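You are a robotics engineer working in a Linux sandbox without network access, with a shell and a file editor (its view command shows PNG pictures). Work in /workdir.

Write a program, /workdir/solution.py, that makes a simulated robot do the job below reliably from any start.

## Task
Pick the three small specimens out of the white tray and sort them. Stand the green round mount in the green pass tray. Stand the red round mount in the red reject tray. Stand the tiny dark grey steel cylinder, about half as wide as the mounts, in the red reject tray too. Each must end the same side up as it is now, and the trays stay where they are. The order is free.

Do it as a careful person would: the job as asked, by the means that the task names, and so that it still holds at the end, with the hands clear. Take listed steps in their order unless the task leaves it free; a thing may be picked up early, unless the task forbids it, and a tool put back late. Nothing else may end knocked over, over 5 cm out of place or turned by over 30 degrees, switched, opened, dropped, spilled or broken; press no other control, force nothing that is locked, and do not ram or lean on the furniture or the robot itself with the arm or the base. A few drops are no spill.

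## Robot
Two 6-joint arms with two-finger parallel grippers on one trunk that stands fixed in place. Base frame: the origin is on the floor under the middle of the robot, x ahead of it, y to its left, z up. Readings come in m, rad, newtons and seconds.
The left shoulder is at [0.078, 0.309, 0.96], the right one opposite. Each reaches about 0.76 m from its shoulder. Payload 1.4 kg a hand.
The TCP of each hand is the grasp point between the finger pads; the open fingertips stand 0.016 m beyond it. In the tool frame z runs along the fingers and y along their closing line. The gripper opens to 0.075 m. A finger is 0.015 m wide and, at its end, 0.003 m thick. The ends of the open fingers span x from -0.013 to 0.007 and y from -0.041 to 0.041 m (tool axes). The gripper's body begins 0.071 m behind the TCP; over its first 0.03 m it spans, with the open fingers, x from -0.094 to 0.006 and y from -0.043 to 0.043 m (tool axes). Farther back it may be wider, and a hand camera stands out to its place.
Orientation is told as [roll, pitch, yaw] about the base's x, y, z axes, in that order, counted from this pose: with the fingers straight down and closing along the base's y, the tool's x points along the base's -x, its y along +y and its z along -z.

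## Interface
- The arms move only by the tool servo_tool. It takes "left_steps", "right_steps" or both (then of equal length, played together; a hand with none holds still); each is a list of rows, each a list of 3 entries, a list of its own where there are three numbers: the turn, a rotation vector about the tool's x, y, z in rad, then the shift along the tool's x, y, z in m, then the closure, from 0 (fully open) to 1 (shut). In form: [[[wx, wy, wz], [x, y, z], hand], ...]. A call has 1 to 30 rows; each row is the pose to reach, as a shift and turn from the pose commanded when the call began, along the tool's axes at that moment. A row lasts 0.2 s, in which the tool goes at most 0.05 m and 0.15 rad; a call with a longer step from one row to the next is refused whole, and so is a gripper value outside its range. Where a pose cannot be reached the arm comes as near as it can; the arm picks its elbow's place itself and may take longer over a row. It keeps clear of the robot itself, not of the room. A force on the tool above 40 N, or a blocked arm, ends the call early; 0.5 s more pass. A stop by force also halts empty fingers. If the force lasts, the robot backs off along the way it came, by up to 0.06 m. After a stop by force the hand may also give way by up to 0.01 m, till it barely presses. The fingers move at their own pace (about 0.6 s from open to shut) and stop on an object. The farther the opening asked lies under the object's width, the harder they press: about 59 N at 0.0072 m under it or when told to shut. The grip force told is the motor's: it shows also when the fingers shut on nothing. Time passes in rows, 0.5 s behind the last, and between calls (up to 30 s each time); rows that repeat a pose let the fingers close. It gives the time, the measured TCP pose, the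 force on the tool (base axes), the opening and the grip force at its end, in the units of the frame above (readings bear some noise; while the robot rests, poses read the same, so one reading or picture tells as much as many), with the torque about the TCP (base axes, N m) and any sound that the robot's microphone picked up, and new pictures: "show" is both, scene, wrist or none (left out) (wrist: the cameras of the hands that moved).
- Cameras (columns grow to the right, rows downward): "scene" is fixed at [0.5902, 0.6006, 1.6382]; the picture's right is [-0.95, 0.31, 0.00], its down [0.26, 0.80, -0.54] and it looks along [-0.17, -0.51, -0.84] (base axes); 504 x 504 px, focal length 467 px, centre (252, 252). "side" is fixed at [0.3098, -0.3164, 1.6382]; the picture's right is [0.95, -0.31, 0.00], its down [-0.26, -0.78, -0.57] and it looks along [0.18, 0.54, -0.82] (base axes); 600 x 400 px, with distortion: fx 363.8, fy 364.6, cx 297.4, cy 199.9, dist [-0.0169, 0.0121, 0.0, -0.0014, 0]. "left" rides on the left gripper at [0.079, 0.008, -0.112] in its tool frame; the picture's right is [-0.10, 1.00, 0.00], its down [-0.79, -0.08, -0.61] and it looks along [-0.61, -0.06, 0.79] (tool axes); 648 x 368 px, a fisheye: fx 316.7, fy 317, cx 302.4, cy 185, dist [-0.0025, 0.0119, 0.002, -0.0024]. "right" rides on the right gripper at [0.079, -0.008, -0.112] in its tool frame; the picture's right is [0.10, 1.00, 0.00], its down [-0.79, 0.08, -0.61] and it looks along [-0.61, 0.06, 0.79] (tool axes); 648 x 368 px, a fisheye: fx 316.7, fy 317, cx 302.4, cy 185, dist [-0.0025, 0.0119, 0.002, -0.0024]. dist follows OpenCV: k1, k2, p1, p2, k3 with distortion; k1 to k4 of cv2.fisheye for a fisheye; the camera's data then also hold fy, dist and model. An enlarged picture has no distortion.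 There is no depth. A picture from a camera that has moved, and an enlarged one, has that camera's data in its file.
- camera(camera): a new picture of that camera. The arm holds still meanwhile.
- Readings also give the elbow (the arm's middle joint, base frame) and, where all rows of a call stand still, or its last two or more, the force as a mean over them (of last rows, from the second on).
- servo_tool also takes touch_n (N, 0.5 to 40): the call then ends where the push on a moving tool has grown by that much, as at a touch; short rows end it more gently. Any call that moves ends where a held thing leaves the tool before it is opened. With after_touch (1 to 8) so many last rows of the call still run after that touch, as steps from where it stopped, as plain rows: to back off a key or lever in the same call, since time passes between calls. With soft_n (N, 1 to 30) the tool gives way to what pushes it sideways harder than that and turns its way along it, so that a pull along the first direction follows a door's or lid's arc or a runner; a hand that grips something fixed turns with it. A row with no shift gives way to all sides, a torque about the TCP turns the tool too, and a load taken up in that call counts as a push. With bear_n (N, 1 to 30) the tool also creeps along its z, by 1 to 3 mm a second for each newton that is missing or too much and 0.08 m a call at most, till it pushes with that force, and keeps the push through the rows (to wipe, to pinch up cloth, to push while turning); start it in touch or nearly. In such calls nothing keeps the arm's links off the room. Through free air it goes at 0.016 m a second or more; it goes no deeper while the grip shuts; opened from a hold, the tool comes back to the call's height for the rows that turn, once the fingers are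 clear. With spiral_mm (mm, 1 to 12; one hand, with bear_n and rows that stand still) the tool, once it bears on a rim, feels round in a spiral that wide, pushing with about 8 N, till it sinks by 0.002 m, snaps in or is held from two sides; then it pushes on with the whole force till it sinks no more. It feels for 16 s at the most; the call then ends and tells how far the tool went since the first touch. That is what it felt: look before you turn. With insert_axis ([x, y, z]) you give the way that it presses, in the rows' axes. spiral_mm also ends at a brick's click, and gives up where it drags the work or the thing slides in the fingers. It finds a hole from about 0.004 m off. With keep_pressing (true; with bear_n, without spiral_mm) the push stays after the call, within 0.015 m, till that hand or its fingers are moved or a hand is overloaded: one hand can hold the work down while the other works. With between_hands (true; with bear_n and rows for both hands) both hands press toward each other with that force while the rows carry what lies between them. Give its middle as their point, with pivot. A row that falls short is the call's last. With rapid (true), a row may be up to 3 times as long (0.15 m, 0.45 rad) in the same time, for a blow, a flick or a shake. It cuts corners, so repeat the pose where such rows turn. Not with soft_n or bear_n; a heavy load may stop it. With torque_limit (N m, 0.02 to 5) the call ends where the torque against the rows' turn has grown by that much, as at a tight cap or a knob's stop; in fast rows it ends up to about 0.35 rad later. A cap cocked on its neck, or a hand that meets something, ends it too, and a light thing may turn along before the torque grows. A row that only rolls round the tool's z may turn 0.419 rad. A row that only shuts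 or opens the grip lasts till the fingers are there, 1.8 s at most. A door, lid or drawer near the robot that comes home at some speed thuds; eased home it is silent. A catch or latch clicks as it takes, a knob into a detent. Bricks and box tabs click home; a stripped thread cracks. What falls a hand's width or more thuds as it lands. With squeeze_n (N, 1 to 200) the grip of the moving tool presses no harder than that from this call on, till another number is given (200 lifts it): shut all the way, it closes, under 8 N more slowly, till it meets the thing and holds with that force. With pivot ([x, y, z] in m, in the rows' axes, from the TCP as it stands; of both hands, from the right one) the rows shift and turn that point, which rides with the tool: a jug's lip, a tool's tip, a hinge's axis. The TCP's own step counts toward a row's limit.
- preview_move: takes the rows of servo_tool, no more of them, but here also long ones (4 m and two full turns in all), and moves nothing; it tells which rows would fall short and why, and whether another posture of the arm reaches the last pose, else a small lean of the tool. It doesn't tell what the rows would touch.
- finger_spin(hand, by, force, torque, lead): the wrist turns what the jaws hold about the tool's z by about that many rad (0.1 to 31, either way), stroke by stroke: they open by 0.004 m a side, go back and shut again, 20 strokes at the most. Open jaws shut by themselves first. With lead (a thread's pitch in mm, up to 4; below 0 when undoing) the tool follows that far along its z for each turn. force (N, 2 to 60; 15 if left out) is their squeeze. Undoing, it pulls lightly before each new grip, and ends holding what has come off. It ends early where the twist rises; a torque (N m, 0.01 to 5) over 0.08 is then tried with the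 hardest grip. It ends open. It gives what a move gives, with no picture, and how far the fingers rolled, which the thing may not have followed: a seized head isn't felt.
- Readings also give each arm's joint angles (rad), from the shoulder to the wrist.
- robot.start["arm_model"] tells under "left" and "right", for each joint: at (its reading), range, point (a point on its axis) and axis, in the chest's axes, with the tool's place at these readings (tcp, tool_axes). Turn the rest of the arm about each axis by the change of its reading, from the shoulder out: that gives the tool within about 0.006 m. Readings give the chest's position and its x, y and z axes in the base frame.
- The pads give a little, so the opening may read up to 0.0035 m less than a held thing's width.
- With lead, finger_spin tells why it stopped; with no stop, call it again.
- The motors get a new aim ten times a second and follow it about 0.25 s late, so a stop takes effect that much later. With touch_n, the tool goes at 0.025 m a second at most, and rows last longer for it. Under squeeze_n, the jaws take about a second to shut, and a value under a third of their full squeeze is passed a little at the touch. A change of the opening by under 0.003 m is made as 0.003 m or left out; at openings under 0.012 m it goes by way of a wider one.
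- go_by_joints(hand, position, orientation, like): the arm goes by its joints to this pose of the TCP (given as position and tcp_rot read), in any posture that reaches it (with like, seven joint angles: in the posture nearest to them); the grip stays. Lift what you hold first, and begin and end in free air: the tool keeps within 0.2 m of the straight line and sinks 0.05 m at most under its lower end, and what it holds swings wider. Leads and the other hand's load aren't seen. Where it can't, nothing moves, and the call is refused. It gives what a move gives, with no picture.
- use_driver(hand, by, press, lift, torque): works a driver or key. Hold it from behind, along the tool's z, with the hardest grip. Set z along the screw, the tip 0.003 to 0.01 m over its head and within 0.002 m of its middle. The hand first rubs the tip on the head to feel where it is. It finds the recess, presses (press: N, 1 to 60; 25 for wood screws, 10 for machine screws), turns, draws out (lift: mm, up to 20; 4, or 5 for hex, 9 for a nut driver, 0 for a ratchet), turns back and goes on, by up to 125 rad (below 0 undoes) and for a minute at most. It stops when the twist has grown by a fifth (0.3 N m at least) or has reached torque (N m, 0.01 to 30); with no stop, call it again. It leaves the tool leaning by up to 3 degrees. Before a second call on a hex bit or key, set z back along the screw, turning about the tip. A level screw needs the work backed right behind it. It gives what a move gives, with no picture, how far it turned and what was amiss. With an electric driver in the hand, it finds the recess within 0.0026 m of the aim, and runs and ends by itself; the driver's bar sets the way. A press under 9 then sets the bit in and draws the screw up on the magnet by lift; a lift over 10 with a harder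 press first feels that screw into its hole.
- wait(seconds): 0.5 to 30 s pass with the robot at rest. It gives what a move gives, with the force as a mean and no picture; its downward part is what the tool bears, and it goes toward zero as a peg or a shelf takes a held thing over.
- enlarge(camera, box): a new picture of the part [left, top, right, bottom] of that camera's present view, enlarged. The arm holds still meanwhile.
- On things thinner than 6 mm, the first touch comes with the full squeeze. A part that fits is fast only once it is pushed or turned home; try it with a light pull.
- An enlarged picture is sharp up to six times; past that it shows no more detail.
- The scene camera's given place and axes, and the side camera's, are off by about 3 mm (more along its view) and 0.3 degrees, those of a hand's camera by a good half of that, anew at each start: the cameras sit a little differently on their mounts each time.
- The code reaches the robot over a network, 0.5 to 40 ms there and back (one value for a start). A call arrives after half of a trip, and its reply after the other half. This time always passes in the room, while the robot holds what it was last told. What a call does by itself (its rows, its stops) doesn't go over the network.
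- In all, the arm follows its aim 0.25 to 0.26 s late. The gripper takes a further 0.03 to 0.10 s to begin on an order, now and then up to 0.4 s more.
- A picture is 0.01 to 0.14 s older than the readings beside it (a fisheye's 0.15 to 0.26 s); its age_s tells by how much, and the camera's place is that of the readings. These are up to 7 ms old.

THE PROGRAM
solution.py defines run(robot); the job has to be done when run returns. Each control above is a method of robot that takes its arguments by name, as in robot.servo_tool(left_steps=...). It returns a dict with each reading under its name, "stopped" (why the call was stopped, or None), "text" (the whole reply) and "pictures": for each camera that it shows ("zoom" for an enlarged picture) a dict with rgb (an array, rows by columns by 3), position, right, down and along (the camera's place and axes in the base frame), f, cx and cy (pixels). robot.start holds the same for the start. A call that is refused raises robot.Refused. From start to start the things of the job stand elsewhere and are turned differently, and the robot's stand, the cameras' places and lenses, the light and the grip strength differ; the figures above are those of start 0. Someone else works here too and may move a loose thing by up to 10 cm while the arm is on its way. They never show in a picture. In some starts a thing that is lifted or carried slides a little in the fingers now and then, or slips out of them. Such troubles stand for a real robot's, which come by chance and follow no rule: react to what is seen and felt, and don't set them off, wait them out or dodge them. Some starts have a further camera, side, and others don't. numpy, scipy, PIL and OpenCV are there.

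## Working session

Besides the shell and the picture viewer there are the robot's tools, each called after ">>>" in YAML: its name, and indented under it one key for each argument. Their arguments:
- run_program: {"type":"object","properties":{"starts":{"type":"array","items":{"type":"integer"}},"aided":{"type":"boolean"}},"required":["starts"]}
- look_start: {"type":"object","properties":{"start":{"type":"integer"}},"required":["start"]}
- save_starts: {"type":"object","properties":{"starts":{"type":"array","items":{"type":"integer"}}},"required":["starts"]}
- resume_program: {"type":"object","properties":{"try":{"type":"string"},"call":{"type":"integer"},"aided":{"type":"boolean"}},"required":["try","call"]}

Start 0 reads:
t: 0.0
left_position: [0.3077, 0.4473, 0.9804]
left_tcp_rot: [0.009, 0.0, 0.005]
left_force: [0.1, 0.0, 0.7]
left_torque: [0.0, 0.0, 0.0]
left_finger_gap: 0.075
left_gripper_force: 0.0
left_joint angles: [-0.466, 0.204, 0.0, 1.597, 1.337, 1.578, -0.461]
left_elbow: [0.1259, 0.3331, 1.218]
right_position: [0.2707, 0.0212, 0.9807]
right_tcp_rot: [0.003, 0.005, 0.002]
right_force: [-0.7, 0.0, 0.0]
right_torque: [-0.03, 0.01, 0.0]
right_finger_gap: 0.075
right_gripper_force: 0.1
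right_joint angles: [0.897, 0.562, 0.0, 1.1, 1.48, 1.566, 0.895]
right_elbow: [0.1599, -0.1739, 1.183]
chest position: [0.0001, -0.0, 0.96]
chest axes: [[1.0, -0.0004, 0.0], [0.0004, 1.0, 0.0], [0.0, 0.0, 1.0]]
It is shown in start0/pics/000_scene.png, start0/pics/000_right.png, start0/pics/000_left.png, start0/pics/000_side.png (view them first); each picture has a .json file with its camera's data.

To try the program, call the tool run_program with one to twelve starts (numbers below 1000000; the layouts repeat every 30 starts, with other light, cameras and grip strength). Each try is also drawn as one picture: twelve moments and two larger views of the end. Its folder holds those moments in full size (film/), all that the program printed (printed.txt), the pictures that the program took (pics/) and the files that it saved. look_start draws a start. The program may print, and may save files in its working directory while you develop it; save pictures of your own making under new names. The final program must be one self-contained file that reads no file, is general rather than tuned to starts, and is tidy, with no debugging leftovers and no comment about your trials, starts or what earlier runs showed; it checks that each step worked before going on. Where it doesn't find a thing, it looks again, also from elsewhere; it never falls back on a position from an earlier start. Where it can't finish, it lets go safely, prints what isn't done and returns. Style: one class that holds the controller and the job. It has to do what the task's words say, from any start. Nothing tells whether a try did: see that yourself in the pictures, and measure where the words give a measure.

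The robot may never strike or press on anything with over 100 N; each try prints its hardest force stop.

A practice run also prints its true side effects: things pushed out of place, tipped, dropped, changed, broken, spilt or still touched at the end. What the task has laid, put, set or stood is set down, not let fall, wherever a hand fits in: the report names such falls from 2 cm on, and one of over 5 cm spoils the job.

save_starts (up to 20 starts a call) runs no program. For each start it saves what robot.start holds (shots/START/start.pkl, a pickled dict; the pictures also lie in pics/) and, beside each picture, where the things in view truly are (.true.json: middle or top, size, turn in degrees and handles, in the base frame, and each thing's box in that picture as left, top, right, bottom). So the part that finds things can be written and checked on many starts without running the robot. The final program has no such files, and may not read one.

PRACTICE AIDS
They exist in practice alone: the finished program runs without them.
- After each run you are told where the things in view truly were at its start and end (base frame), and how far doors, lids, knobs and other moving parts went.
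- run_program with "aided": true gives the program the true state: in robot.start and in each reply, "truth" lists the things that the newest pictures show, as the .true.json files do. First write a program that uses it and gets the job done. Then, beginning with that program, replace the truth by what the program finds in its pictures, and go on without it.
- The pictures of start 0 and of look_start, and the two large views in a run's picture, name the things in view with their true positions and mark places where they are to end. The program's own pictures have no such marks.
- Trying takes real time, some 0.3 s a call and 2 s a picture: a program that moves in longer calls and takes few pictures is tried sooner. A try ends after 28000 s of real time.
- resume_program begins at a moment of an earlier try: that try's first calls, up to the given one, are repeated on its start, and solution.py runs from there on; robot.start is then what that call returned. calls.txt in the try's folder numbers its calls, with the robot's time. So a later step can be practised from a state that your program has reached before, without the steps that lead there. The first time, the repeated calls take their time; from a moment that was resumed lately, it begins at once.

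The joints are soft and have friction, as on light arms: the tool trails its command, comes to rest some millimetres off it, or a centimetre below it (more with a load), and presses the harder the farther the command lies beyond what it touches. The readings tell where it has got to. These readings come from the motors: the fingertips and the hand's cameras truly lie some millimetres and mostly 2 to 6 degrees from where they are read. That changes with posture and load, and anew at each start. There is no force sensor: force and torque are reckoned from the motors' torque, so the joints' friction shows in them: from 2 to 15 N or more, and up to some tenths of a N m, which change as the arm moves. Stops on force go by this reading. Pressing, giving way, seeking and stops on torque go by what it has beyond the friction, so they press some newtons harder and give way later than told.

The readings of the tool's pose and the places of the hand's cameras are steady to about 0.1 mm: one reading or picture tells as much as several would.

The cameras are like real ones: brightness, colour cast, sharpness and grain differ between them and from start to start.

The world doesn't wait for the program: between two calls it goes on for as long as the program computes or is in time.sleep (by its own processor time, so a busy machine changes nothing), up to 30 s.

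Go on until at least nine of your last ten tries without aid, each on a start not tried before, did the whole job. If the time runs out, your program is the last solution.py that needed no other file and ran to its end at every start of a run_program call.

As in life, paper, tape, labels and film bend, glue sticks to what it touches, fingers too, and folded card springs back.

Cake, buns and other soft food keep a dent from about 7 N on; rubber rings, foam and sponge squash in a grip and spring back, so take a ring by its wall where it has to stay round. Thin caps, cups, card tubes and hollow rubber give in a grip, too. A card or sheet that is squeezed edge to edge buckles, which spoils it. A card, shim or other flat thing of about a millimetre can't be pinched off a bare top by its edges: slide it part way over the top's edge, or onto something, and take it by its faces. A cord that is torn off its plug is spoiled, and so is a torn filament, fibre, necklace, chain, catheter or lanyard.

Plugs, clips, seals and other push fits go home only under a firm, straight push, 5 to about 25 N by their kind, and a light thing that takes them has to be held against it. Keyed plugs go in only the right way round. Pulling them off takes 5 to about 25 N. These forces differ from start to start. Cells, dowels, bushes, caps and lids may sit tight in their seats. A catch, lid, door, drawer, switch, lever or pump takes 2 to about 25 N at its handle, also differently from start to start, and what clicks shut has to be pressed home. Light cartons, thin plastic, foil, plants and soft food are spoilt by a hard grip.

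```bash
cd /workdir; ls -laR . | head -50; for f in start0/pics/*.json; do echo $f; cat $f; echo; done; nproc; python3 -c "import cv2, numpy, scipy; print(cv2.__version__, numpy.__version__, scipy.__version__)"
```

```text
.:
total 16
drwxr-xr-x  4 agent agent 4096 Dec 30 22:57 .
drwxr-xr-x 22 root  root  4096 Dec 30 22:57 ..
drwxr-xr-x  2 agent agent 4096 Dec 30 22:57 pics
drwxr-xr-x  3 agent agent 4096 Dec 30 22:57 start0

./pics:
total 8
drwxr-xr-x 2 agent agent 4096 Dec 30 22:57 .
drwxr-xr-x 4 agent agent 4096 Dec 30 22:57 ..

./start0:
total 12
drwxr-xr-x 3 agent agent 4096 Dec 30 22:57 .
drwxr-xr-x 4 agent agent 4096 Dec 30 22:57 ..
drwxr-xr-x 2 agent agent 4096 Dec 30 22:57 pics

./start0/pics:
total 1420
drwxr-xr-x 2 agent agent   4096 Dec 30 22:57 .
drwxr-xr-x 3 agent agent   4096 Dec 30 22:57 ..
-rw-r--r-- 1 agent agent    275 Jan  1  1970 000_left.json
-rw-r--r-- 1 agent agent 281466 Jan  1  1970 000_left.png
-rw-r--r-- 1 agent agent    269 Jan  1  1970 000_right.json
-rw-r--r-- 1 agent agent 363685 Jan  1  1970 000_right.png
-rw-r--r-- 1 agent agent    196 Jan  1  1970 000_scene.json
-rw-r--r-- 1 agent agent 413157 Jan  1  1970 000_scene.png
-rw-r--r-- 1 agent agent    275 Jan  1  1970 000_side.json
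-rw-r--r-- 1 agent agent 364939 Jan  1  1970 000_side.png
start0/pics/000_left.json
{"position": [0.2287, 0.4533, 1.0931], "right": [0.0932, 0.9956, 0.0097], "down": [0.7879, -0.0797, 0.6105], "along": [0.6086, -0.0492, -0.7919], "f": 316.7, "cx": 302.4, "cy": 185.0, "fy": 317.0, "dist": [-0.0025, 0.0119, 0.002, -0.0024], "model": "fisheye", "age_s": 0.154}
start0/pics/000_right.json
{"position": [0.1924, 0.0115, 1.0935], "right": [-0.0996, 0.995, 0.0056], "down": [0.79, 0.0757, 0.6084], "along": [0.605, 0.065, -0.7936], "f": 316.7, "cx": 302.4, "cy": 185.0, "fy": 317.0, "dist": [-0.0025, 0.0119, 0.002, -0.0024], "model": "fisheye", "age_s": 0.166}
start0/pics/000_scene.json
{"position": [0.5902, 0.6006, 1.6382], "right": [-0.9504, 0.311, 0.0], "down": [0.2626, 0.8026, -0.5356], "along": [-0.1665, -0.509, -0.8445], "f": 466.9, "cx": 252.0, "cy": 252.0, "age_s": 0.089}
start0/pics/000_side.json
{"position": [0.3098, -0.3164, 1.6382], "right": [0.9499, -0.3126, 0.0], "down": [-0.2573, -0.7818, -0.5679], "along": [0.1775, 0.5395, -0.8231], "f": 363.8, "cx": 297.4, "cy": 199.9, "fy": 364.6, "dist": [-0.0169, 0.0121, 0.0, -0.0014, 0], "model": "radial", "age_s": 0.043}
2
4.12.0 2.3.5 1.16.1
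```

View /workdir/start0/pics/000_scene.png

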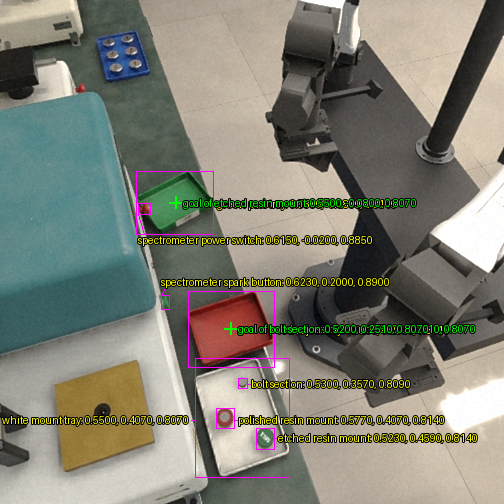

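View /workdir/start0/pics/000_right.png

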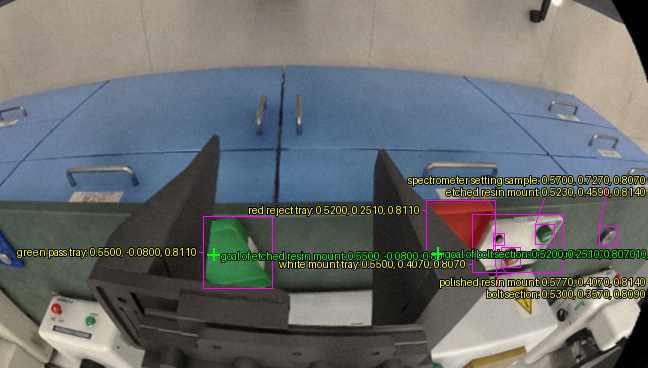

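View /workdir/start0/pics/000_left.png

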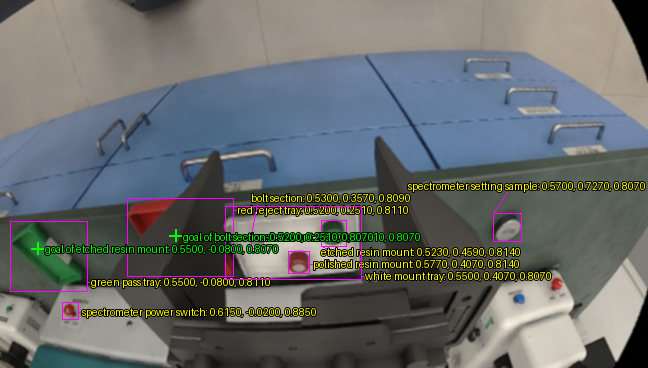

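View /workdir/start0/pics/000_side.png

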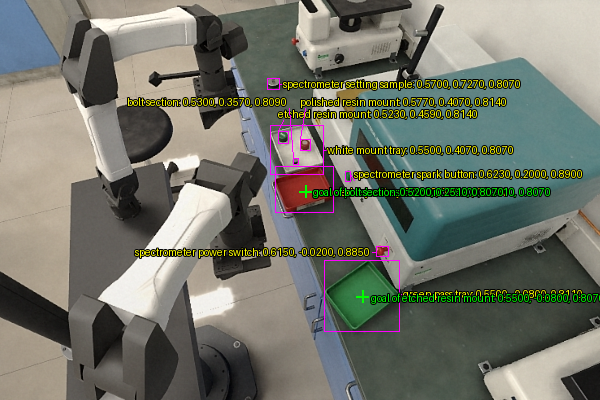

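>>> save_starts:
  starts: [0,1,2,3,4,5,6,7,8,9,10,11,12,13,14,15,16,17,18,19]

```text
shots/0: start.pkl, pics/000_scene.true.json, pics/000_right.true.json, pics/000_left.true.json, pics/000_side.true.json
shots/1: start.pkl, pics/000_scene.true.json, pics/000_right.true.json, pics/000_left.true.json, pics/000_side.true.json
shots/2: start.pkl, pics/000_scene.true.json, pics/000_right.true.json, pics/000_left.true.json, pics/000_side.true.json
shots/3: start.pkl, pics/000_scene.true.json, pics/000_right.true.json, pics/000_left.true.json, pics/000_side.true.json
shots/4: start.pkl, pics/000_scene.true.json, pics/000_right.true.json, pics/000_left.true.json, pics/000_side.true.json
shots/5: start.pkl, pics/000_scene.true.json, pics/000_right.true.json, pics/000_left.true.json, pics/000_side.true.json
shots/6: start.pkl, pics/000_scene.true.json, pics/000_right.true.json, pics/000_left.true.json, pics/000_side.true.json
shots/7: start.pkl, pics/000_scene.true.json, pics/000_right.true.json, pics/000_left.true.json, pics/000_side.true.json
shots/8: start.pkl, pics/000_scene.true.json, pics/000_right.true.json, pics/000_left.true.json, pics/000_side.true.json
shots/9: start.pkl, pics/000_scene.true.json, pics/000_right.true.json, pics/000_left.true.json, pics/000_side.true.json
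shots/10: start.pkl, pics/000_scene.true.json, pics/000_right.true.json, pics/000_left.true.json, pics/000_side.true.json
shots/11: start.pkl, pics/000_scene.true.json, pics/000_right.true.json, pics/000_left.true.json, pics/000_side.true.json
shots/12: start.pkl, pics/000_scene.true.json, pics/000_right.true.json, pics/000_left.true.json, pics/000_side.true.json
shots/13: start.pkl, pics/000_scene.true.json, pics/000_right.true.json, pics/000_left.true.json, pics/000_side.true.json
shots/14: start.pkl, pics/000_scene.true.json, pics/000_right.true.json, pics/000_left.true.json, pics/000_side.true.json
shots/15: start.pkl, pics/000_scene.true.json, pics/000_right.true.json, pics/000_left.true.json, pics/000_side.true.json
shots/16: start.pkl, pics/000_scene.true.json, pics/000_right.true.json, pics/000_left.true.json, pics/000_side.true.json
shots/17: start.pkl, pics/000_scene.true.json, pics/000_right.true.json, pics/000_left.true.json, pics/000_side.true.json
shots/18: start.pkl, pics/000_scene.true.json, pics/000_right.true.json, pics/000_left.true.json, pics/000_side.true.json
shots/19: start.pkl, pics/000_scene.true.json, pics/000_right.true.json, pics/000_left.true.json, pics/000_side.true.json
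```

```bash
cd /workdir; ls shots/0 shots/0/pics; cat shots/0/pics/000_scene.true.json; echo; cat shots/0/pics/000_left.true.json; echo; python3 -c "
import pickle
d=pickle.load(open('shots/0/start.pkl','rb'))
for k,v in d.items():
    if k=='pictures':
        for c,p in v.items(): print(c,{a:(b if a!='rgb' else b.shape) for a,b in p.items()})
    else: print(k,repr(v))
"
```

```text
shots/0:
pics
start.pkl

shots/0/pics:
000_left.json
000_left.png
000_left.true.json
000_right.json
000_right.png
000_right.true.json
000_scene.json
000_scene.png
000_scene.true.json
000_side.json
000_side.png
000_side.true.json
{"time_s": 0.0, "things": [{"name": "etched resin mount", "centre": [0.523, 0.459, 0.814], "size": [0.03, 0.03, 0.02], "yaw": -61.0, "tilt": 0, "foot_top_z": [0.804, 0.824], "box": [256, 428, 274, 449]}, {"name": "green pass tray", "centre": [0.55, -0.08, 0.811], "size": [0.14, 0.11, 0.022], "yaw": -163.0, "tilt": 0, "foot_top_z": [0.8, 0.822], "box": [136, 171, 213, 234]}, {"name": "polished resin mount", "centre": [0.577, 0.407, 0.814], "size": [0.03, 0.03, 0.02], "yaw": -101.0, "tilt": 0, "foot_top_z": [0.804, 0.824], "box": [216, 408, 234, 428]}, {"name": "red reject tray", "centre": [0.52, 0.251, 0.811], "size": [0.14, 0.11, 0.022], "yaw": 1.0, "tilt": 0, "foot_top_z": [0.8, 0.822], "box": [188, 291, 274, 367]}, {"name": "bolt section", "centre": [0.53, 0.357, 0.809], "size": [0.016, 0.016, 0.01], "yaw": 180.0, "tilt": 0, "foot_top_z": [0.804, 0.814], "box": [238, 378, 247, 388]}, {"name": "white mount tray", "centre": [0.55, 0.407, 0.807], "size": [0.17, 0.12, 0.014], "yaw": -90.0, "tilt": 0, "foot_top_z": [0.8, 0.814], "box": [195, 358, 289, 477]}, {"name": "spectrometer power switch", "centre": [0.615, -0.02, 0.885], "handles": [[0.611, -0.02, 0.885]], "moves":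 "turns", "axis": [1.0, 0.0, 0.0], "pivot": [0.63, -0.02, 0.885], "now": 0.0, "shut_open": [0.0, 70.0], "box": [138, 203, 150, 214]}, {"name": "spectrometer spark button", "centre": [0.623, 0.2, 0.89], "handles": [[0.619, 0.2, 0.89]], "moves": "slides", "axis": [1.0, 0.0, 0.0], "now": -0.0, "shut_open": [0.0, 0.003], "box": [161, 295, 169, 309]}, {"name": "spectrometer setting sample", "centre": [0.57, 0.727, 0.807], "size": [0.044, 0.044, 0.015], "yaw": -100.0, "tilt": 0, "foot_top_z": [0.8, 0.815]}]}
{"time_s": 0.0, "things": [{"name": "etched resin mount", "centre": [0.523, 0.459, 0.814], "size": [0.03, 0.03, 0.02], "yaw": -61.0, "tilt": 0, "foot_top_z": [0.804, 0.824], "box": [321, 220, 346, 246]}, {"name": "green pass tray", "centre": [0.55, -0.08, 0.811], "size": [0.14, 0.11, 0.022], "yaw": -163.0, "tilt": 0, "foot_top_z": [0.8, 0.822], "box": [10, 221, 87, 291]}, {"name": "polished resin mount", "centre": [0.577, 0.407, 0.814], "size": [0.03, 0.03, 0.02], "yaw": -101.0, "tilt": 0, "foot_top_z": [0.804, 0.824], "box": [288, 251, 309, 273]}, {"name": "red reject tray", "centre": [0.52, 0.251, 0.811], "size": [0.14, 0.11, 0.022], "yaw": 1.0, "tilt": 0, "foot_top_z": [0.8, 0.822], "box": [127, 198, 233, 276]}, {"name": "bolt section", "centre": [0.53, 0.357, 0.809], "size": [0.016, 0.016, 0.01], "yaw": 180.0, "tilt": 0, "foot_top_z": [0.804, 0.814], "box": [251, 234, 263, 248]}, {"name": "white mount tray", "centre": [0.55, 0.407, 0.807], "size": [0.17, 0.12, 0.014], "yaw": -90.0, "tilt": 0, "foot_top_z": [0.8, 0.814], "box": [225, 206, 361, 279]}, {"name": "spectrometer power switch", "centre": [0.615, -0.02, 0.885], "handles": [[0.611, -0.02, 0.885]], "moves": "turns", "axis": [1.0, 0.0, 0.0], "pivot": [0.63, -0.02, 0.885], "now": 0.0, "shut_open": [0.0, 70.0], "box":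 [62, 302, 78, 319]}, {"name": "spectrometer spark button", "centre": [0.623, 0.2, 0.89], "handles": [[0.619, 0.2, 0.89]], "moves": "slides", "axis": [1.0, 0.0, 0.0], "now": -0.0, "shut_open": [0.0, 0.003]}, {"name": "spectrometer setting sample", "centre": [0.57, 0.727, 0.807], "size": [0.044, 0.044, 0.015], "yaw": -100.0, "tilt": 0, "foot_top_z": [0.8, 0.815], "box": [493, 213, 521, 241]}]}
stopped None
text 't: 0.0\nleft_position: [0.3077, 0.4473, 0.9804]\nleft_tcp_rot: [0.009, 0.0, 0.005]\nleft_force: [0.1, 0.0, 0.7]\nleft_torque: [0.0, 0.0, 0.0]\nleft_finger_gap: 0.075\nleft_gripper_force: 0.0\nleft_joint angles: [-0.466, 0.204, 0.0, 1.597, 1.337, 1.578, -0.461]\nleft_elbow: [0.1259, 0.3331, 1.218]\nright_position: [0.2707, 0.0212, 0.9807]\nright_tcp_rot: [0.003, 0.005, 0.002]\nright_force: [-0.7, 0.0, 0.0]\nright_torque: [-0.03, 0.01, 0.0]\nright_finger_gap: 0.075\nright_gripper_force: 0.1\nright_joint angles: [0.897, 0.562, 0.0, 1.1, 1.48, 1.566, 0.895]\nright_elbow: [0.1599, -0.1739, 1.183]\nchest position: [0.0001, -0.0, 0.96]\nchest axes: [[1.0, -0.0004, 0.0], [0.0004, 1.0, 0.0], [0.0, 0.0, 1.0]]'
t 0.0
left_position [0.3077, 0.4473, 0.9804]
left_tcp_rot [0.009, 0.0, 0.005]
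left_force [0.1, 0.0, 0.7]
left_torque [0.0, 0.0, 0.0]
left_finger_gap 0.075
left_gripper_force 0.0
left_joint angles [-0.466, 0.204, 0.0, 1.597, 1.337, 1.578, -0.461]
left_elbow [0.1259, 0.3331, 1.218]
right_position [0.2707, 0.0212, 0.9807]
right_tcp_rot [0.003, 0.005, 0.002]
right_force [-0.7, 0.0, 0.0]
right_torque [-0.03, 0.01, 0.0]
right_finger_gap 0.075
right_gripper_force 0.1
right_joint angles [0.897, 0.562, 0.0, 1.1, 1.48, 1.566, 0.895]
right_elbow [0.1599, -0.1739, 1.183]
chest position [0.0001, -0.0, 0.96]
chest axes [[1.0, -0.0004, 0.0], [0.0004, 1.0, 0.0], [0.0, 0.0, 1.0]]
scene {'position': array([0.5902, 0.6006, 1.6382]), 'right': array([-0.9504,  0.311 ,  0.    ]), 'down': array([ 0.2626,  0.8026, -0.5356]), 'along': array([-0.1665, -0.509 , -0.8445]), 'f': 466.9, 'cx': 252.0, 'cy': 252.0, 'age_s': 0.089, 'rgb': (504, 504, 3)}
right {'position': array([0.1924, 0.0115, 1.0935]), 'right': array([-0.0996,  0.995 ,  0.0056]), 'down': array([0.79  , 0.0757, 0.6084]), 'along': array([ 0.605 ,  0.065 , -0.7936]), 'f': 316.7, 'cx': 302.4, 'cy': 185.0, 'fy': 317.0, 'dist': array([-0.0025,  0.0119,  0.002 , -0.0024]), 'model': 'fisheye', 'age_s': 0.166, 'rgb': (368, 648, 3)}
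left {'position': array([0.2287, 0.4533, 1.0931]), 'right': array([0.0932, 0.9956, 0.0097]), 'down': array([ 0.7879, -0.0797,  0.6105]), 'along': array([ 0.6086, -0.0492, -0.7919]), 'f': 316.7, 'cx': 302.4, 'cy': 185.0, 'fy': 317.0, 'dist': array([-0.0025,  0.0119,  0.002 , -0.0024]), 'model': 'fisheye', 'age_s': 0.154, 'rgb': (368, 648, 3)}
side {'position': array([ 0.3098, -0.3164,  1.6382]), 'right': array([ 0.9499, -0.3126,  0.    ]), 'down': array([-0.2573, -0.7818, -0.5679]), 'along': array([ 0.1775,  0.5395, -0.8231]), 'f': 363.8, 'cx': 297.4, 'cy': 199.9, 'fy': 364.6, 'dist': array([-0.0169,  0.0121,  0.    , -0.0014,  0.    ]), 'model': 'radial', 'age_s': 0.043, 'rgb': (400, 600, 3)}
arm_model {'left': {'at': [-0.4653, 0.2049, 0.0, 1.59715, 1.33622, 1.5783, -0.46007], 'range': [[-2.58309, 3.01942], [-1.53589, 2.05949], [0.0, 0.0], [0.03491, 3.05433], [-1.53589, 1.53589], [0.03491, 3.10669], [-2.05949, 2.05949]], 'point': [[0.06, 0.3, -0.0409], [0.0779, 0.309, 0.0], [0.0779, 0.309, 0.0], [0.1259, 0.3331, 0.2585], [0.3513, 0.4462, 0.2607], [0.3868, 0.4641, 0.1869], [0.3515, 0.4467, 0.1514]], 'axis': [[0.0, 0.0, -1.0], [-0.4487, 0.8937, 0.0], [0.0, 0.0, 0.0], [-0.4487, 0.8937, 0.0], [-0.4487, 0.8937, 0.0], [0.8937, 0.4487, 0.0033], [0.0004, -0.0082, 1.0]], 'slides': [False, False, False, False, False, False, False], 'tcp': [0.3074, 0.4475, 0.0204], 'tool_axes': [[-1.0, -0.0053, 0.0004], [-0.0053, 1.0, 0.0082], [-0.0004, 0.0082, -1.0]]}, 'right': {'at': [0.89797, 0.562, 0.0, 1.09991, 1.47986, 1.56486, 0.895], 'range': [[-2.58309, 3.01942], [-1.53589, 2.05949], [0.0, 0.0], [0.03491, 3.05433], [-1.53589, 1.53589], [0.03491, 3.10669], [-2.05949, 2.05949]], 'point': [[0.06, -0.3, -0.0409], [0.0724, -0.2843, 0.0], [0.0724, -0.2843, 0.0], [0.1601, -0.1743, 0.2234], [0.3156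, 0.0207, 0.2609], [0.3402, 0.0516, 0.1869], [0.3154, 0.0208, 0.1516]], 'axis': [[0.0, 0.0, 1.0], [-0.782, 0.6232, 0.0], [0.0, 0.0, 0.0], [-0.782, 0.6232, 0.0], [-0.782, 0.6232, 0.0], [-0.6232, -0.782, 0.0001], [-0.0046, 0.0036, -1.0]], 'slides': [False, False, False, False, False, False, False], 'tcp': [0.2708, 0.0212, 0.0208], 'tool_axes': [[-1.0, -0.0029, 0.0046], [-0.0029, 1.0, 0.0036], [-0.0046, 0.0036, -1.0]]}}
```

```bash
cd /workdir; mkdir -p dev; cat > dev/common.py <<'E'
import pickle, json, glob, os, numpy as np, cv2
def load(s):
    d=pickle.load(open(f'/workdir/shots/{s}/start.pkl','rb'))
    th={}
    for f in glob.glob(f'/workdir/shots/{s}/pics/*.true.json'):
        for t in json.load(open(f))['things']: th.setdefault(t['name'],t)
    return d,th
def starts(): return sorted(int(x) for x in os.listdir('/workdir/shots'))
E
cd dev; python3 -c "
from common import *
for s in starts():
    d,th=load(s)
    print('==',s,list(d['pictures']),d['left_position'],d['right_position'],d['chest position'],d['chest axes'][0],d['pictures']['scene']['position'],d['pictures']['scene']['along'],d['pictures']['scene']['f'])
    for n,t in sorted(th.items()): print('   ',n,t['centre'],t.get('size'),t.get('yaw'),t.get('axis'))
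"
python3 -c "
from common import *
for k in range(4):
    ims=[load(s)[0]['pictures']['scene']['rgb'] for s in range(k*6,min(k*6+6,20))]
    print([i.shape for i in ims])
    ims=[cv2.resize(i,(504,504)) for i in ims]
    while len(ims)<6: ims.append(np.zeros_like(ims[0]))
    m=np.vstack([np.hstack(ims[:3]),np.hstack(ims[3:])])
    cv2.imwrite(f'scene{k}.png',m[:,:,::-1])
"
```

```text
== 0 ['scene', 'right', 'left', 'side'] [0.3077, 0.4473, 0.9804] [0.2707, 0.0212, 0.9807] [0.0001, -0.0, 0.96] [1.0, -0.0004, 0.0] [0.5902 0.6006 1.6382] [-0.1665 -0.509  -0.8445] 466.9
    bolt section [0.53, 0.357, 0.809] [0.016, 0.016, 0.01] 180.0 None
    etched resin mount [0.523, 0.459, 0.814] [0.03, 0.03, 0.02] -61.0 None
    green pass tray [0.55, -0.08, 0.811] [0.14, 0.11, 0.022] -163.0 None
    polished resin mount [0.577, 0.407, 0.814] [0.03, 0.03, 0.02] -101.0 None
    red reject tray [0.52, 0.251, 0.811] [0.14, 0.11, 0.022] 1.0 None
    spectrometer power switch [0.615, -0.02, 0.885] None None [1.0, 0.0, 0.0]
    spectrometer setting sample [0.57, 0.727, 0.807] [0.044, 0.044, 0.015] -100.0 None
    spectrometer spark button [0.623, 0.2, 0.89] None None [1.0, 0.0, 0.0]
    white mount tray [0.55, 0.407, 0.807] [0.17, 0.12, 0.014] -90.0 None
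== 1 ['scene', 'right', 'left', 'side'] [0.2828, 0.4397, 0.9785] [0.3276, -0.2202, 0.9809] [-0.0001, 0.0, 0.9601] [1.0, -0.0004, 0.0] [0.2303 0.5955 1.6273] [ 0.2229 -0.7102 -0.6678] 692.4
    bolt section [0.53, 0.015, 0.809] [0.016, 0.016, 0.01] 180.0 None
    etched resin mount [0.523, 0.117, 0.814] [0.03, 0.03, 0.02] -61.0 None
    green pass tray [0.532, -0.355, 0.811] [0.14, 0.11, 0.022] -179.0 None
    micro tester start button [0.703, -0.43, 0.865] None None [1.0, 0.0, 0.0]
    polished resin mount [0.577, 0.065, 0.814] [0.03, 0.03, 0.02] -101.0 None
    red reject tray [0.523, -0.167, 0.811] [0.14, 0.11, 0.022] -175.0 None
    spectrometer power switch [0.615, -0.07, 0.885] None None [1.0, 0.0, 0.0]
    spectrometer setting sample [0.57, 0.385, 0.807] [0.044, 0.044, 0.015] -100.0 None
    white mount tray [0.55, 0.065, 0.807] [0.17, 0.12, 0.014] -90.0 None
== 2 ['scene', 'right', 'left', 'side'] [0.2793, 0.4355, 0.9773] [0.3267, -0.2203, 0.9803] [0.0001, -0.0001, 0.96] [1.0, -0.0004, 0.0] [0.4762 0.5395 1.6911] [-0.1593 -0.6298 -0.7603] 692.4
    bolt section [0.43, 0.019, 0.809] [0.016, 0.016, 0.01] 180.0 None
    etched resin mount [0.423, 0.121, 0.814] [0.03, 0.03, 0.02] -61.0 None
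    green pass tray [0.513, -0.364, 0.811] [0.14, 0.11, 0.022] 136.0 None
    micro tester power switch [0.595, -0.52, 0.858] None None [1.0, 0.0, 0.0]
    micro tester start button [0.603, -0.43, 0.865] None None [1.0, 0.0, 0.0]
    polished resin mount [0.477, 0.069, 0.814] [0.03, 0.03, 0.02] -101.0 None
    red reject tray [0.436, -0.126, 0.811] [0.14, 0.11, 0.022] 50.0 None
    second hardness bench drawer [0.54, 0.26, 0.665] None None [-1.0, 0.0, 0.0]
    spectrometer power switch [0.515, -0.07, 0.885] None None [1.0, 0.0, 0.0]
    spectrometer setting sample [0.47, 0.389, 0.807] [0.044, 0.044, 0.015] -100.0 None
    spectrometer spark button [0.523, 0.15, 0.89] None None [1.0, 0.0, 0.0]
    third hardness bench drawer [0.54, -0.36, 0.665] None None [-1.0, 0.0, 0.0]
    white mount tray [0.45, 0.069, 0.807] [0.17, 0.12, 0.014] -90.0 None
== 3 ['scene', 'right', 'left', 'side'] [0.2465, 0.4852, 0.9804] [0.2682, -0.0645, 0.9838] [0.0001, -0.0001, 0.9601] [1.0, -0.0004, 0.0] [0.5902 0.7154 1.5522] [-0.2451 -0.7182 -0.6513] 674.3
    bolt section [0.48, 0.132, 0.809] [0.016, 0.016, 0.01] 180.0 None
    etched resin mount [0.473, 0.234, 0.814] [0.03, 0.03, 0.02] -61.0 None
    green pass tray [0.507, -0.285, 0.811] [0.14, 0.11, 0.022] 113.0 None
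    polished resin mount [0.527, 0.182, 0.814] [0.03, 0.03, 0.02] -101.0 None
    red reject tray [0.482, -0.021, 0.811] [0.14, 0.11, 0.022] -150.0 None
    spectrometer power switch [0.565, -0.12, 0.885] None None [1.0, 0.0, 0.0]
    spectrometer setting sample [0.52, 0.502, 0.807] [0.044, 0.044, 0.015] -100.0 None
    spectrometer spark button [0.573, 0.1, 0.89] None None [1.0, 0.0, 0.0]
    white mount tray [0.5, 0.182, 0.807] [0.17, 0.12, 0.014] -90.0 None
== 4 ['scene', 'right', 'left', 'side'] [0.2816, 0.4348, 0.9982] [0.298, -0.1498, 0.9808] [0.0001, -0.0001, 0.96] [1.0, -0.0004, 0.0] [ 0.538  -0.5946  1.6791] [-0.2039  0.4865 -0.8496] 503.2
    bolt section [0.43, 0.017, 0.809] [0.016, 0.016, 0.01] 180.0 None
    etched resin mount [0.423, 0.119, 0.814] [0.03, 0.03, 0.02] -61.0 None
    green pass tray [0.504, -0.389, 0.811] [0.14, 0.11, 0.022] 129.0 None
    micro tester start button [0.603, -0.43, 0.865] None None [1.0, 0.0, 0.0]
    polished resin mount [0.477, 0.067, 0.814] [0.03, 0.03, 0.02] -101.0 None
    red reject tray [0.446, -0.113, 0.811] [0.14, 0.11, 0.022] -13.0 None
    spectrometer power switch [0.515, -0.07, 0.885] None None [1.0, 0.0, 0.0]
    spectrometer setting sample [0.47, 0.387, 0.807] [0.044, 0.044, 0.015] -100.0 None
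    spectrometer spark button [0.523, 0.15, 0.89] None None [1.0, 0.0, 0.0]
    white mount tray [0.45, 0.067, 0.807] [0.17, 0.12, 0.014] -90.0 None
== 5 ['scene', 'right', 'left', 'side'] [0.2324, 0.4996, 0.9772] [0.2665, -0.0618, 0.9807] [-0.0001, 0.0, 0.9601] [1.0, 0.0, 0.0] [ 0.4389 -1.0117  1.6256] [ 0.0068  0.8105 -0.5857] 692.4
    bolt section [0.48, 0.183, 0.809] [0.016, 0.016, 0.01] -180.0 None
    etched resin mount [0.473, 0.285, 0.814] [0.03, 0.03, 0.02] -61.0 None
    green pass tray [0.57, -0.261, 0.811] [0.14, 0.11, 0.022] 38.0 None
    polished resin mount [0.527, 0.233, 0.814] [0.03, 0.03, 0.02] -101.0 None
    red reject tray [0.485, 0.019, 0.811] [0.14, 0.11, 0.022] -26.0 None
    spectrometer power switch [0.565, -0.07, 0.885] None None [1.0, 0.0, 0.0]
    spectrometer setting sample [0.52, 0.553, 0.807] [0.044, 0.044, 0.015] -100.0 None
    spectrometer spark button [0.573, 0.15, 0.89] None None [1.0, 0.0, 0.0]
    white mount tray [0.5, 0.233, 0.807] [0.17, 0.12, 0.014] -90.0 None
== 6 ['scene', 'right', 'left', 'side'] [0.2528, 0.4757, 0.9789] [0.265, -0.0693, 1.005] [0.0001, -0.0, 0.96] [1.0, 0.0, 0.0] [ 0.2785 -0.996   1.6466] [ 0.0808  0.7821 -0.6178] 692.4
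    bolt section [0.43, 0.113, 0.809] [0.016, 0.016, 0.01] -180.0 None
    etched resin mount [0.423, 0.215, 0.814] [0.03, 0.03, 0.02] -61.0 None
    green pass tray [0.49, -0.307, 0.811] [0.14, 0.11, 0.022] -21.0 None
    microscope picture button [0.603, 0.68, 0.865] None None [1.0, 0.0, 0.0]
    polished resin mount [0.477, 0.163, 0.814] [0.03, 0.03, 0.02] -101.0 None
    red reject tray [0.417, -0.045, 0.811] [0.14, 0.11, 0.022] -79.0 None
    spectrometer power switch [0.515, -0.12, 0.885] None None [1.0, 0.0, 0.0]
    spectrometer setting sample [0.47, 0.483, 0.807] [0.044, 0.044, 0.015] -100.0 None
    spectrometer spark button [0.523, 0.1, 0.89] None None [1.0, 0.0, 0.0]
    white mount tray [0.45, 0.163, 0.807] [0.17, 0.12, 0.014] -90.0 None
== 7 ['scene', 'right', 'left', 'side'] [0.3064, 0.248, 0.9804] [0.2721, -0.0205, 0.9802] [-0.0002, 0.0, 0.96] [1.0, -0.0004, 0.0] [0.5947 0.6774 1.4001] [-0.3458 -0.7057 -0.6184] 549.0
    bolt section [0.43, 0.234, 0.809] [0.016, 0.016, 0.01] 180.0 None
    etched resin mount [0.423, 0.336, 0.814] [0.03, 0.03, 0.02] -61.0 None
    green pass tray [0.446, -0.21, 0.811] [0.14, 0.11, 0.022] 129.0 None
    polished resin mount [0.477, 0.284, 0.814] [0.03, 0.03, 0.02] -101.0 None
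    red reject tray [0.435, 0.001, 0.811] [0.14, 0.11, 0.022] 155.0 None
    second hardness bench drawer [0.54, 0.31, 0.665] None None [-1.0, 0.0, 0.0]
    spectrometer power switch [0.515, -0.02, 0.885] None None [1.0, 0.0, 0.0]
    spectrometer setting sample [0.47, 0.604, 0.807] [0.044, 0.044, 0.015] -100.0 None
    spectrometer spark button [0.523, 0.2, 0.89] None None [1.0, 0.0, 0.0]
    white mount tray [0.45, 0.284, 0.807] [0.17, 0.12, 0.014] -90.0 None
== 8 ['scene', 'right', 'left', 'side'] [0.2889, 0.422, 0.9796] [0.3305, -0.2151, 0.9806] [0.0, 0.0001, 0.9602] [1.0, -0.0004, 0.0] [0.1341 0.5263 1.653 ] [ 0.2101 -0.5701 -0.7943] 443.5
    bolt section [0.43, -0.006, 0.809] [0.016, 0.016, 0.01] 180.0 None
    etched resin mount [0.423, 0.096, 0.814] [0.03, 0.03, 0.02] -61.0 None
    green pass tray [0.52, -0.397, 0.811] [0.14, 0.11, 0.022] -11.0 None
    micro tester power switch [0.595, -0.47, 0.858] None None [1.0, 0.0, 0.0]
    micro tester start button [0.603, -0.38, 0.865] None None [1.0, 0.0, 0.0]
    polished resin mount [0.477, 0.044, 0.814] [0.03, 0.03, 0.02] -101.0 None
    red reject tray [0.438, -0.169, 0.811] [0.14, 0.11, 0.022] 25.0 None
    second hardness bench drawer [0.54, 0.31, 0.665] None None [-1.0, 0.0, 0.0]
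    spectrometer power switch [0.515, -0.02, 0.885] None None [1.0, 0.0, 0.0]
    spectrometer setting sample [0.47, 0.364, 0.807] [0.044, 0.044, 0.015] -100.0 None
    spectrometer spark button [0.523, 0.2, 0.89] None None [1.0, 0.0, 0.0]
    steel test disc [0.443, -0.588, 0.811] [0.034, 0.034, 0.015] -93.0 None
    third hardness bench drawer [0.54, -0.31, 0.665] None None [-1.0, 0.0, 0.0]
    white mount tray [0.45, 0.044, 0.807] [0.17, 0.12, 0.014] -90.0 None
== 9 ['scene', 'right', 'left', 'side'] [0.191, 0.5303, 0.9797] [0.2738, 0.0043, 0.9801] [-0.0001, -0.0002, 0.96] [1.0, -0.0004, 0.0] [0.223  0.8505 1.471 ] [ 0.2129 -0.7877 -0.5781] 692.4
    bolt section [0.48, 0.26, 0.809] [0.016, 0.016, 0.01] 180.0 None
    etched resin mount [0.473, 0.362, 0.814] [0.03, 0.03, 0.02] -61.0 None
    green pass tray [0.496, -0.105, 0.811] [0.14, 0.11, 0.022] -113.0 None
    polished resin mount [0.527, 0.31, 0.814] [0.03, 0.03, 0.02] -101.0 None
    red reject tray [0.499, 0.121, 0.811] [0.14, 0.11, 0.022] -114.0 None
    spectrometer power switch [0.565, -0.07, 0.885] None None [1.0, 0.0, 0.0]
    spectrometer setting sample [0.52, 0.63, 0.807] [0.044, 0.044, 0.015] -100.0 None
    spectrometer spark button [0.573, 0.15, 0.89] None None [1.0, 0.0, 0.0]
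    white mount tray [0.5, 0.31, 0.807] [0.17, 0.12, 0.014] -90.0 None
== 10 ['scene', 'right', 'left', 'side'] [0.3161, 0.1048, 0.9811] [0.2891, -0.1656, 0.9802] [0.0002, 0.0, 0.96] [1.0, -0.0004, 0.0] [0.5222 0.5053 1.4301] [-0.2916 -0.7266 -0.6221] 561.7
    bolt section [0.43, 0.01, 0.809] [0.016, 0.016, 0.01] 180.0 None
    etched resin mount [0.423, 0.112, 0.814] [0.03, 0.03, 0.02] -61.0 None
    green pass tray [0.448, -0.453, 0.811] [0.14, 0.11, 0.022] -122.0 None
    micro tester start button [0.603, -0.43, 0.865] None None [1.0, 0.0, 0.0]
    polished resin mount [0.477, 0.06, 0.814] [0.03, 0.03, 0.02] -101.0 None
    red reject tray [0.435, -0.131, 0.811] [0.14, 0.11, 0.022] -163.0 None
    second hardness bench drawer [0.54, 0.26, 0.665] None None [-1.0, 0.0, 0.0]
    spectrometer power switch [0.515, -0.07, 0.885] None None [1.0, 0.0, 0.0]
    spectrometer setting sample [0.47, 0.38, 0.807] [0.044, 0.044, 0.015] -100.0 None
    spectrometer spark button [0.523, 0.15, 0.89] None None [1.0, 0.0, 0.0]
    third hardness bench drawer [0.54, -0.36, 0.665] None None [-1.0, 0.0, 0.0]
    white mount tray [0.45, 0.06, 0.807] [0.17, 0.12, 0.014] -90.0 None
== 11 ['scene', 'right', 'left', 'side'] [0.2922, 0.4146, 0.9782] [0.3252, -0.2197, 0.9803] [0.0001, -0.0, 0.96] [1.0, -0.0004, 0.0] [ 0.5785 -0.6017  1.6082] [-0.2973  0.5232 -0.7987] 549.9
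    bolt section [0.43, -0.027, 0.809] [0.016, 0.016, 0.01] 180.0 None
    etched resin mount [0.423, 0.075, 0.814] [0.03, 0.03, 0.02] -61.0 None
    green pass tray [0.428, -0.37, 0.811] [0.14, 0.11, 0.022] 92.0 None
    micro tester start button [0.603, -0.48, 0.865] None None [1.0, 0.0, 0.0]
    microscope picture button [0.603, 0.68, 0.865] None None [1.0, 0.0, 0.0]
    polished resin mount [0.477, 0.023, 0.814] [0.03, 0.03, 0.02] -101.0 None
    red reject tray [0.429, -0.189, 0.811] [0.14, 0.11, 0.022] 15.0 None
    second hardness bench drawer [0.54, 0.21, 0.665] None None [-1.0, 0.0, 0.0]
    spectrometer power switch [0.515, -0.12, 0.885] None None [1.0, 0.0, 0.0]
    spectrometer setting sample [0.47, 0.343, 0.807] [0.044, 0.044, 0.015] -100.0 None
    spectrometer spark button [0.523, 0.1, 0.89] None None [1.0, 0.0, 0.0]
    third hardness bench drawer [0.54, -0.41, 0.665] None None [-1.0, 0.0, 0.0]
    white mount tray [0.45, 0.023, 0.807] [0.17, 0.12, 0.014] -90.0 None
== 12 ['scene', 'right', 'left', 'side'] [0.2004, 0.5236, 0.9793] [0.2705, -0.0282, 0.9815] [-0.0001, -0.0, 0.9598] [1.0, -0.0004, 0.0] [0.435  0.836  1.4956] [-0.1304 -0.7802 -0.6118] 640.4
    bolt section [0.43, 0.239, 0.809] [0.016, 0.016, 0.01] 180.0 None
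    etched resin mount [0.423, 0.341, 0.814] [0.03, 0.03, 0.02] -61.0 None
    green pass tray [0.452, -0.204, 0.811] [0.14, 0.11, 0.022] 32.0 None
    polished resin mount [0.477, 0.289, 0.814] [0.03, 0.03, 0.02] -101.0 None
    red reject tray [0.435, 0.091, 0.811] [0.14, 0.11, 0.022] 76.0 None
    spectrometer power switch [0.515, -0.07, 0.885] None None [1.0, 0.0, 0.0]
    spectrometer setting sample [0.47, 0.609, 0.807] [0.044, 0.044, 0.015] -100.0 None
    spectrometer spark button [0.523, 0.15, 0.89] None None [1.0, 0.0, 0.0]
    white mount tray [0.45, 0.289, 0.807] [0.17, 0.12, 0.014] -90.0 None
== 13 ['scene', 'right', 'left', 'side'] [0.3277, 0.409, 0.9799] [0.2718, 0.0237, 0.9803] [0.0001, 0.0, 0.9599] [1.0, 0.0, 0.0] [0.7422 0.6732 1.8866] [-0.3343 -0.4377 -0.8347] 692.4
    bolt section [0.43, 0.27, 0.809] [0.016, 0.016, 0.01] -180.0 None
    etched resin mount [0.423, 0.372, 0.814] [0.03, 0.03, 0.02] -61.0 None
    green pass tray [0.429, -0.055, 0.811] [0.14, 0.11, 0.022] 84.0 None
    microscope picture button [0.603, 0.73, 0.865] None None [1.0, 0.0, 0.0]
    polished resin mount [0.477, 0.32, 0.814] [0.03, 0.03, 0.02] -101.0 None
    red reject tray [0.446, 0.111, 0.811] [0.14, 0.11, 0.022] 6.0 None
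    second hardness bench drawer [0.54, 0.26, 0.665] None None [-1.0, 0.0, 0.0]
    spectrometer power switch [0.515, -0.07, 0.885] None None [1.0, 0.0, 0.0]
    spectrometer setting sample [0.47, 0.64, 0.807] [0.044, 0.044, 0.015] -100.0 None
    spectrometer spark button [0.523, 0.15, 0.89] None None [1.0, 0.0, 0.0]
    white mount tray [0.45, 0.32, 0.807] [0.17, 0.12, 0.014] -90.0 None
== 14 ['scene', 'right', 'left', 'side'] [0.2812, 0.4354, 0.9789] [0.2856, -0.1706, 1.0184] [0.0002, -0.0, 0.96] [1.0, -0.0004, 0.0] [0.4894 0.7535 1.4496] [-0.18   -0.8346 -0.5206] 692.4
    bolt section [0.43, 0.016, 0.809] [0.016, 0.016, 0.01] 180.0 None
    etched resin mount [0.423, 0.118, 0.814] [0.03, 0.03, 0.02] -61.0 None
    green pass tray [0.452, -0.342, 0.811] [0.14, 0.11, 0.022] -15.0 None
    microscope picture button [0.603, 0.68, 0.865] None None [1.0, 0.0, 0.0]
    polished resin mount [0.477, 0.066, 0.814] [0.03, 0.03, 0.02] -101.0 None
    red reject tray [0.431, -0.141, 0.811] [0.14, 0.11, 0.022] 100.0 None
    spectrometer power switch [0.515, -0.12, 0.885] None None [1.0, 0.0, 0.0]
    spectrometer setting sample [0.47, 0.386, 0.807] [0.044, 0.044, 0.015] -100.0 None
    spectrometer spark button [0.523, 0.1, 0.89] None None [1.0, 0.0, 0.0]
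    white mount tray [0.45, 0.066, 0.807] [0.17, 0.12, 0.014] -90.0 None
== 15 ['scene', 'right', 'left', 'side'] [0.1839, 0.5319, 0.9795] [0.2713, 0.0213, 0.9808] [-0.0, -0.0002, 0.96] [1.0, -0.0004, 0.0] [0.1867 0.7696 1.5538] [ 0.2546 -0.6931 -0.6744] 666.2
    bolt section [0.48, 0.297, 0.809] [0.016, 0.016, 0.01] 180.0 None
    etched resin mount [0.473, 0.399, 0.814] [0.03, 0.03, 0.02] -61.0 None
    green pass tray [0.49, -0.089, 0.811] [0.14, 0.11, 0.022] -93.0 None
    polished resin mount [0.527, 0.347, 0.814] [0.03, 0.03, 0.02] -101.0 None
    red reject tray [0.507, 0.086, 0.811] [0.14, 0.11, 0.022] 106.0 None
    spectrometer power switch [0.565, -0.07, 0.885] None None [1.0, 0.0, 0.0]
    spectrometer setting sample [0.52, 0.667, 0.807] [0.044, 0.044, 0.015] -100.0 None
    spectrometer spark button [0.573, 0.15, 0.89] None None [1.0, 0.0, 0.0]
    white mount tray [0.5, 0.347, 0.807] [0.17, 0.12, 0.014] -90.0 None
== 16 ['scene', 'right', 'left', 'side'] [0.1753, 0.5326, 0.979] [0.2725, -0.0069, 0.9807] [0.0, 0.0, 0.9601] [1.0, -0.0004, 0.0] [0.5319 0.768  1.5529] [-0.2278 -0.6737 -0.703 ] 605.8
    bolt section [0.43, 0.285, 0.809] [0.016, 0.016, 0.01] 180.0 None
    etched resin mount [0.423, 0.387, 0.814] [0.03, 0.03, 0.02] -61.0 None
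    green pass tray [0.445, -0.131, 0.811] [0.14, 0.11, 0.022] -37.0 None
    polished resin mount [0.477, 0.335, 0.814] [0.03, 0.03, 0.02] -101.0 None
    red reject tray [0.432, 0.135, 0.811] [0.14, 0.11, 0.022] -130.0 None
    spectrometer power switch [0.515, -0.02, 0.885] None None [1.0, 0.0, 0.0]
    spectrometer setting sample [0.47, 0.655, 0.807] [0.044, 0.044, 0.015] -100.0 None
    spectrometer spark button [0.523, 0.2, 0.89] None None [1.0, 0.0, 0.0]
    white mount tray [0.45, 0.335, 0.807] [0.17, 0.12, 0.014] -90.0 None
== 17 ['scene', 'right', 'left', 'side'] [0.2311, 0.5, 0.9791] [0.2691, -0.052, 0.9807] [-0.0, 0.0, 0.9599] [1.0, -0.0004, 0.0] [0.5914 0.6322 1.6465] [-0.1878 -0.6011 -0.7768] 692.4
    bolt section [0.53, 0.154, 0.809] [0.016, 0.016, 0.01] 180.0 None
    etched resin mount [0.523, 0.256, 0.814] [0.03, 0.03, 0.02] -61.0 None
    green pass tray [0.551, -0.139, 0.811] [0.14, 0.11, 0.022] 3.0 None
    polished resin mount [0.577, 0.204, 0.814] [0.03, 0.03, 0.02] -101.0 None
    red reject tray [0.54, 0.023, 0.811] [0.14, 0.11, 0.022] 100.0 None
    spectrometer power switch [0.615, -0.12, 0.885] None None [1.0, 0.0, 0.0]
    spectrometer setting sample [0.57, 0.524, 0.807] [0.044, 0.044, 0.015] -100.0 None
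    spectrometer spark button [0.623, 0.1, 0.89] None None [1.0, 0.0, 0.0]
    white mount tray [0.55, 0.204, 0.807] [0.17, 0.12, 0.014] -90.0 None
== 18 ['scene', 'right', 'left', 'side'] [0.3017, 0.3813, 1.0099] [0.2715, -0.02, 0.9813] [0.0, -0.0, 0.96] [1.0, -0.0004, 0.0] [ 0.5499 -0.4336  1.5068] [-0.2512  0.6509 -0.7164] 568.4
    bolt section [0.48, 0.275, 0.809] [0.016, 0.016, 0.01] 180.0 None
    etched resin mount [0.473, 0.377, 0.814] [0.03, 0.03, 0.02] -61.0 None
    green pass tray [0.481, -0.066, 0.811] [0.14, 0.11, 0.022] -122.0 None
    polished resin mount [0.527, 0.325, 0.814] [0.03, 0.03, 0.02] -101.0 None
    red reject tray [0.491, 0.138, 0.811] [0.14, 0.11, 0.022] -85.0 None
    spectrometer power switch [0.565, -0.07, 0.885] None None [1.0, 0.0, 0.0]
    spectrometer setting sample [0.52, 0.645, 0.807] [0.044, 0.044, 0.015] -100.0 None
    spectrometer spark button [0.573, 0.15, 0.89] None None [1.0, 0.0, 0.0]
    white mount tray [0.5, 0.325, 0.807] [0.17, 0.12, 0.014] -90.0 None
== 19 ['scene', 'right', 'left', 'side'] [0.2842, 0.379, 1.0139] [0.2702, 0.0117, 0.9806] [0.0001, 0.0001, 0.96] [1.0, -0.0004, 0.0] [0.3878 0.833  1.3884] [ 0.0211 -0.7954 -0.6057] 589.2
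    bolt section [0.48, 0.335, 0.809] [0.016, 0.016, 0.01] 180.0 None
    etched resin mount [0.473, 0.437, 0.814] [0.03, 0.03, 0.02] -61.0 None
    green pass tray [0.488, 0.022, 0.811] [0.14, 0.11, 0.022] -102.0 None
    polished resin mount [0.527, 0.385, 0.814] [0.03, 0.03, 0.02] -101.0 None
    red reject tray [0.507, 0.199, 0.811] [0.14, 0.11, 0.022] 99.0 None
    spectrometer power switch [0.565, -0.02, 0.885] None None [1.0, 0.0, 0.0]
    spectrometer spark button [0.573, 0.2, 0.89] None None [1.0, 0.0, 0.0]
    white mount tray [0.5, 0.385, 0.807] [0.17, 0.12, 0.014] -90.0 None
[(504, 504, 3), (504, 504, 3), (504, 504, 3), (504, 504, 3), (504, 504, 3), (504, 504, 3)]
[(504, 504, 3), (504, 504, 3), (504, 504, 3), (504, 504, 3), (504, 504, 3), (504, 504, 3)]
[(504, 504, 3), (504, 504, 3), (504, 504, 3), (504, 504, 3), (504, 504, 3), (504, 504, 3)]
[(504, 504, 3), (504, 504, 3)]
```

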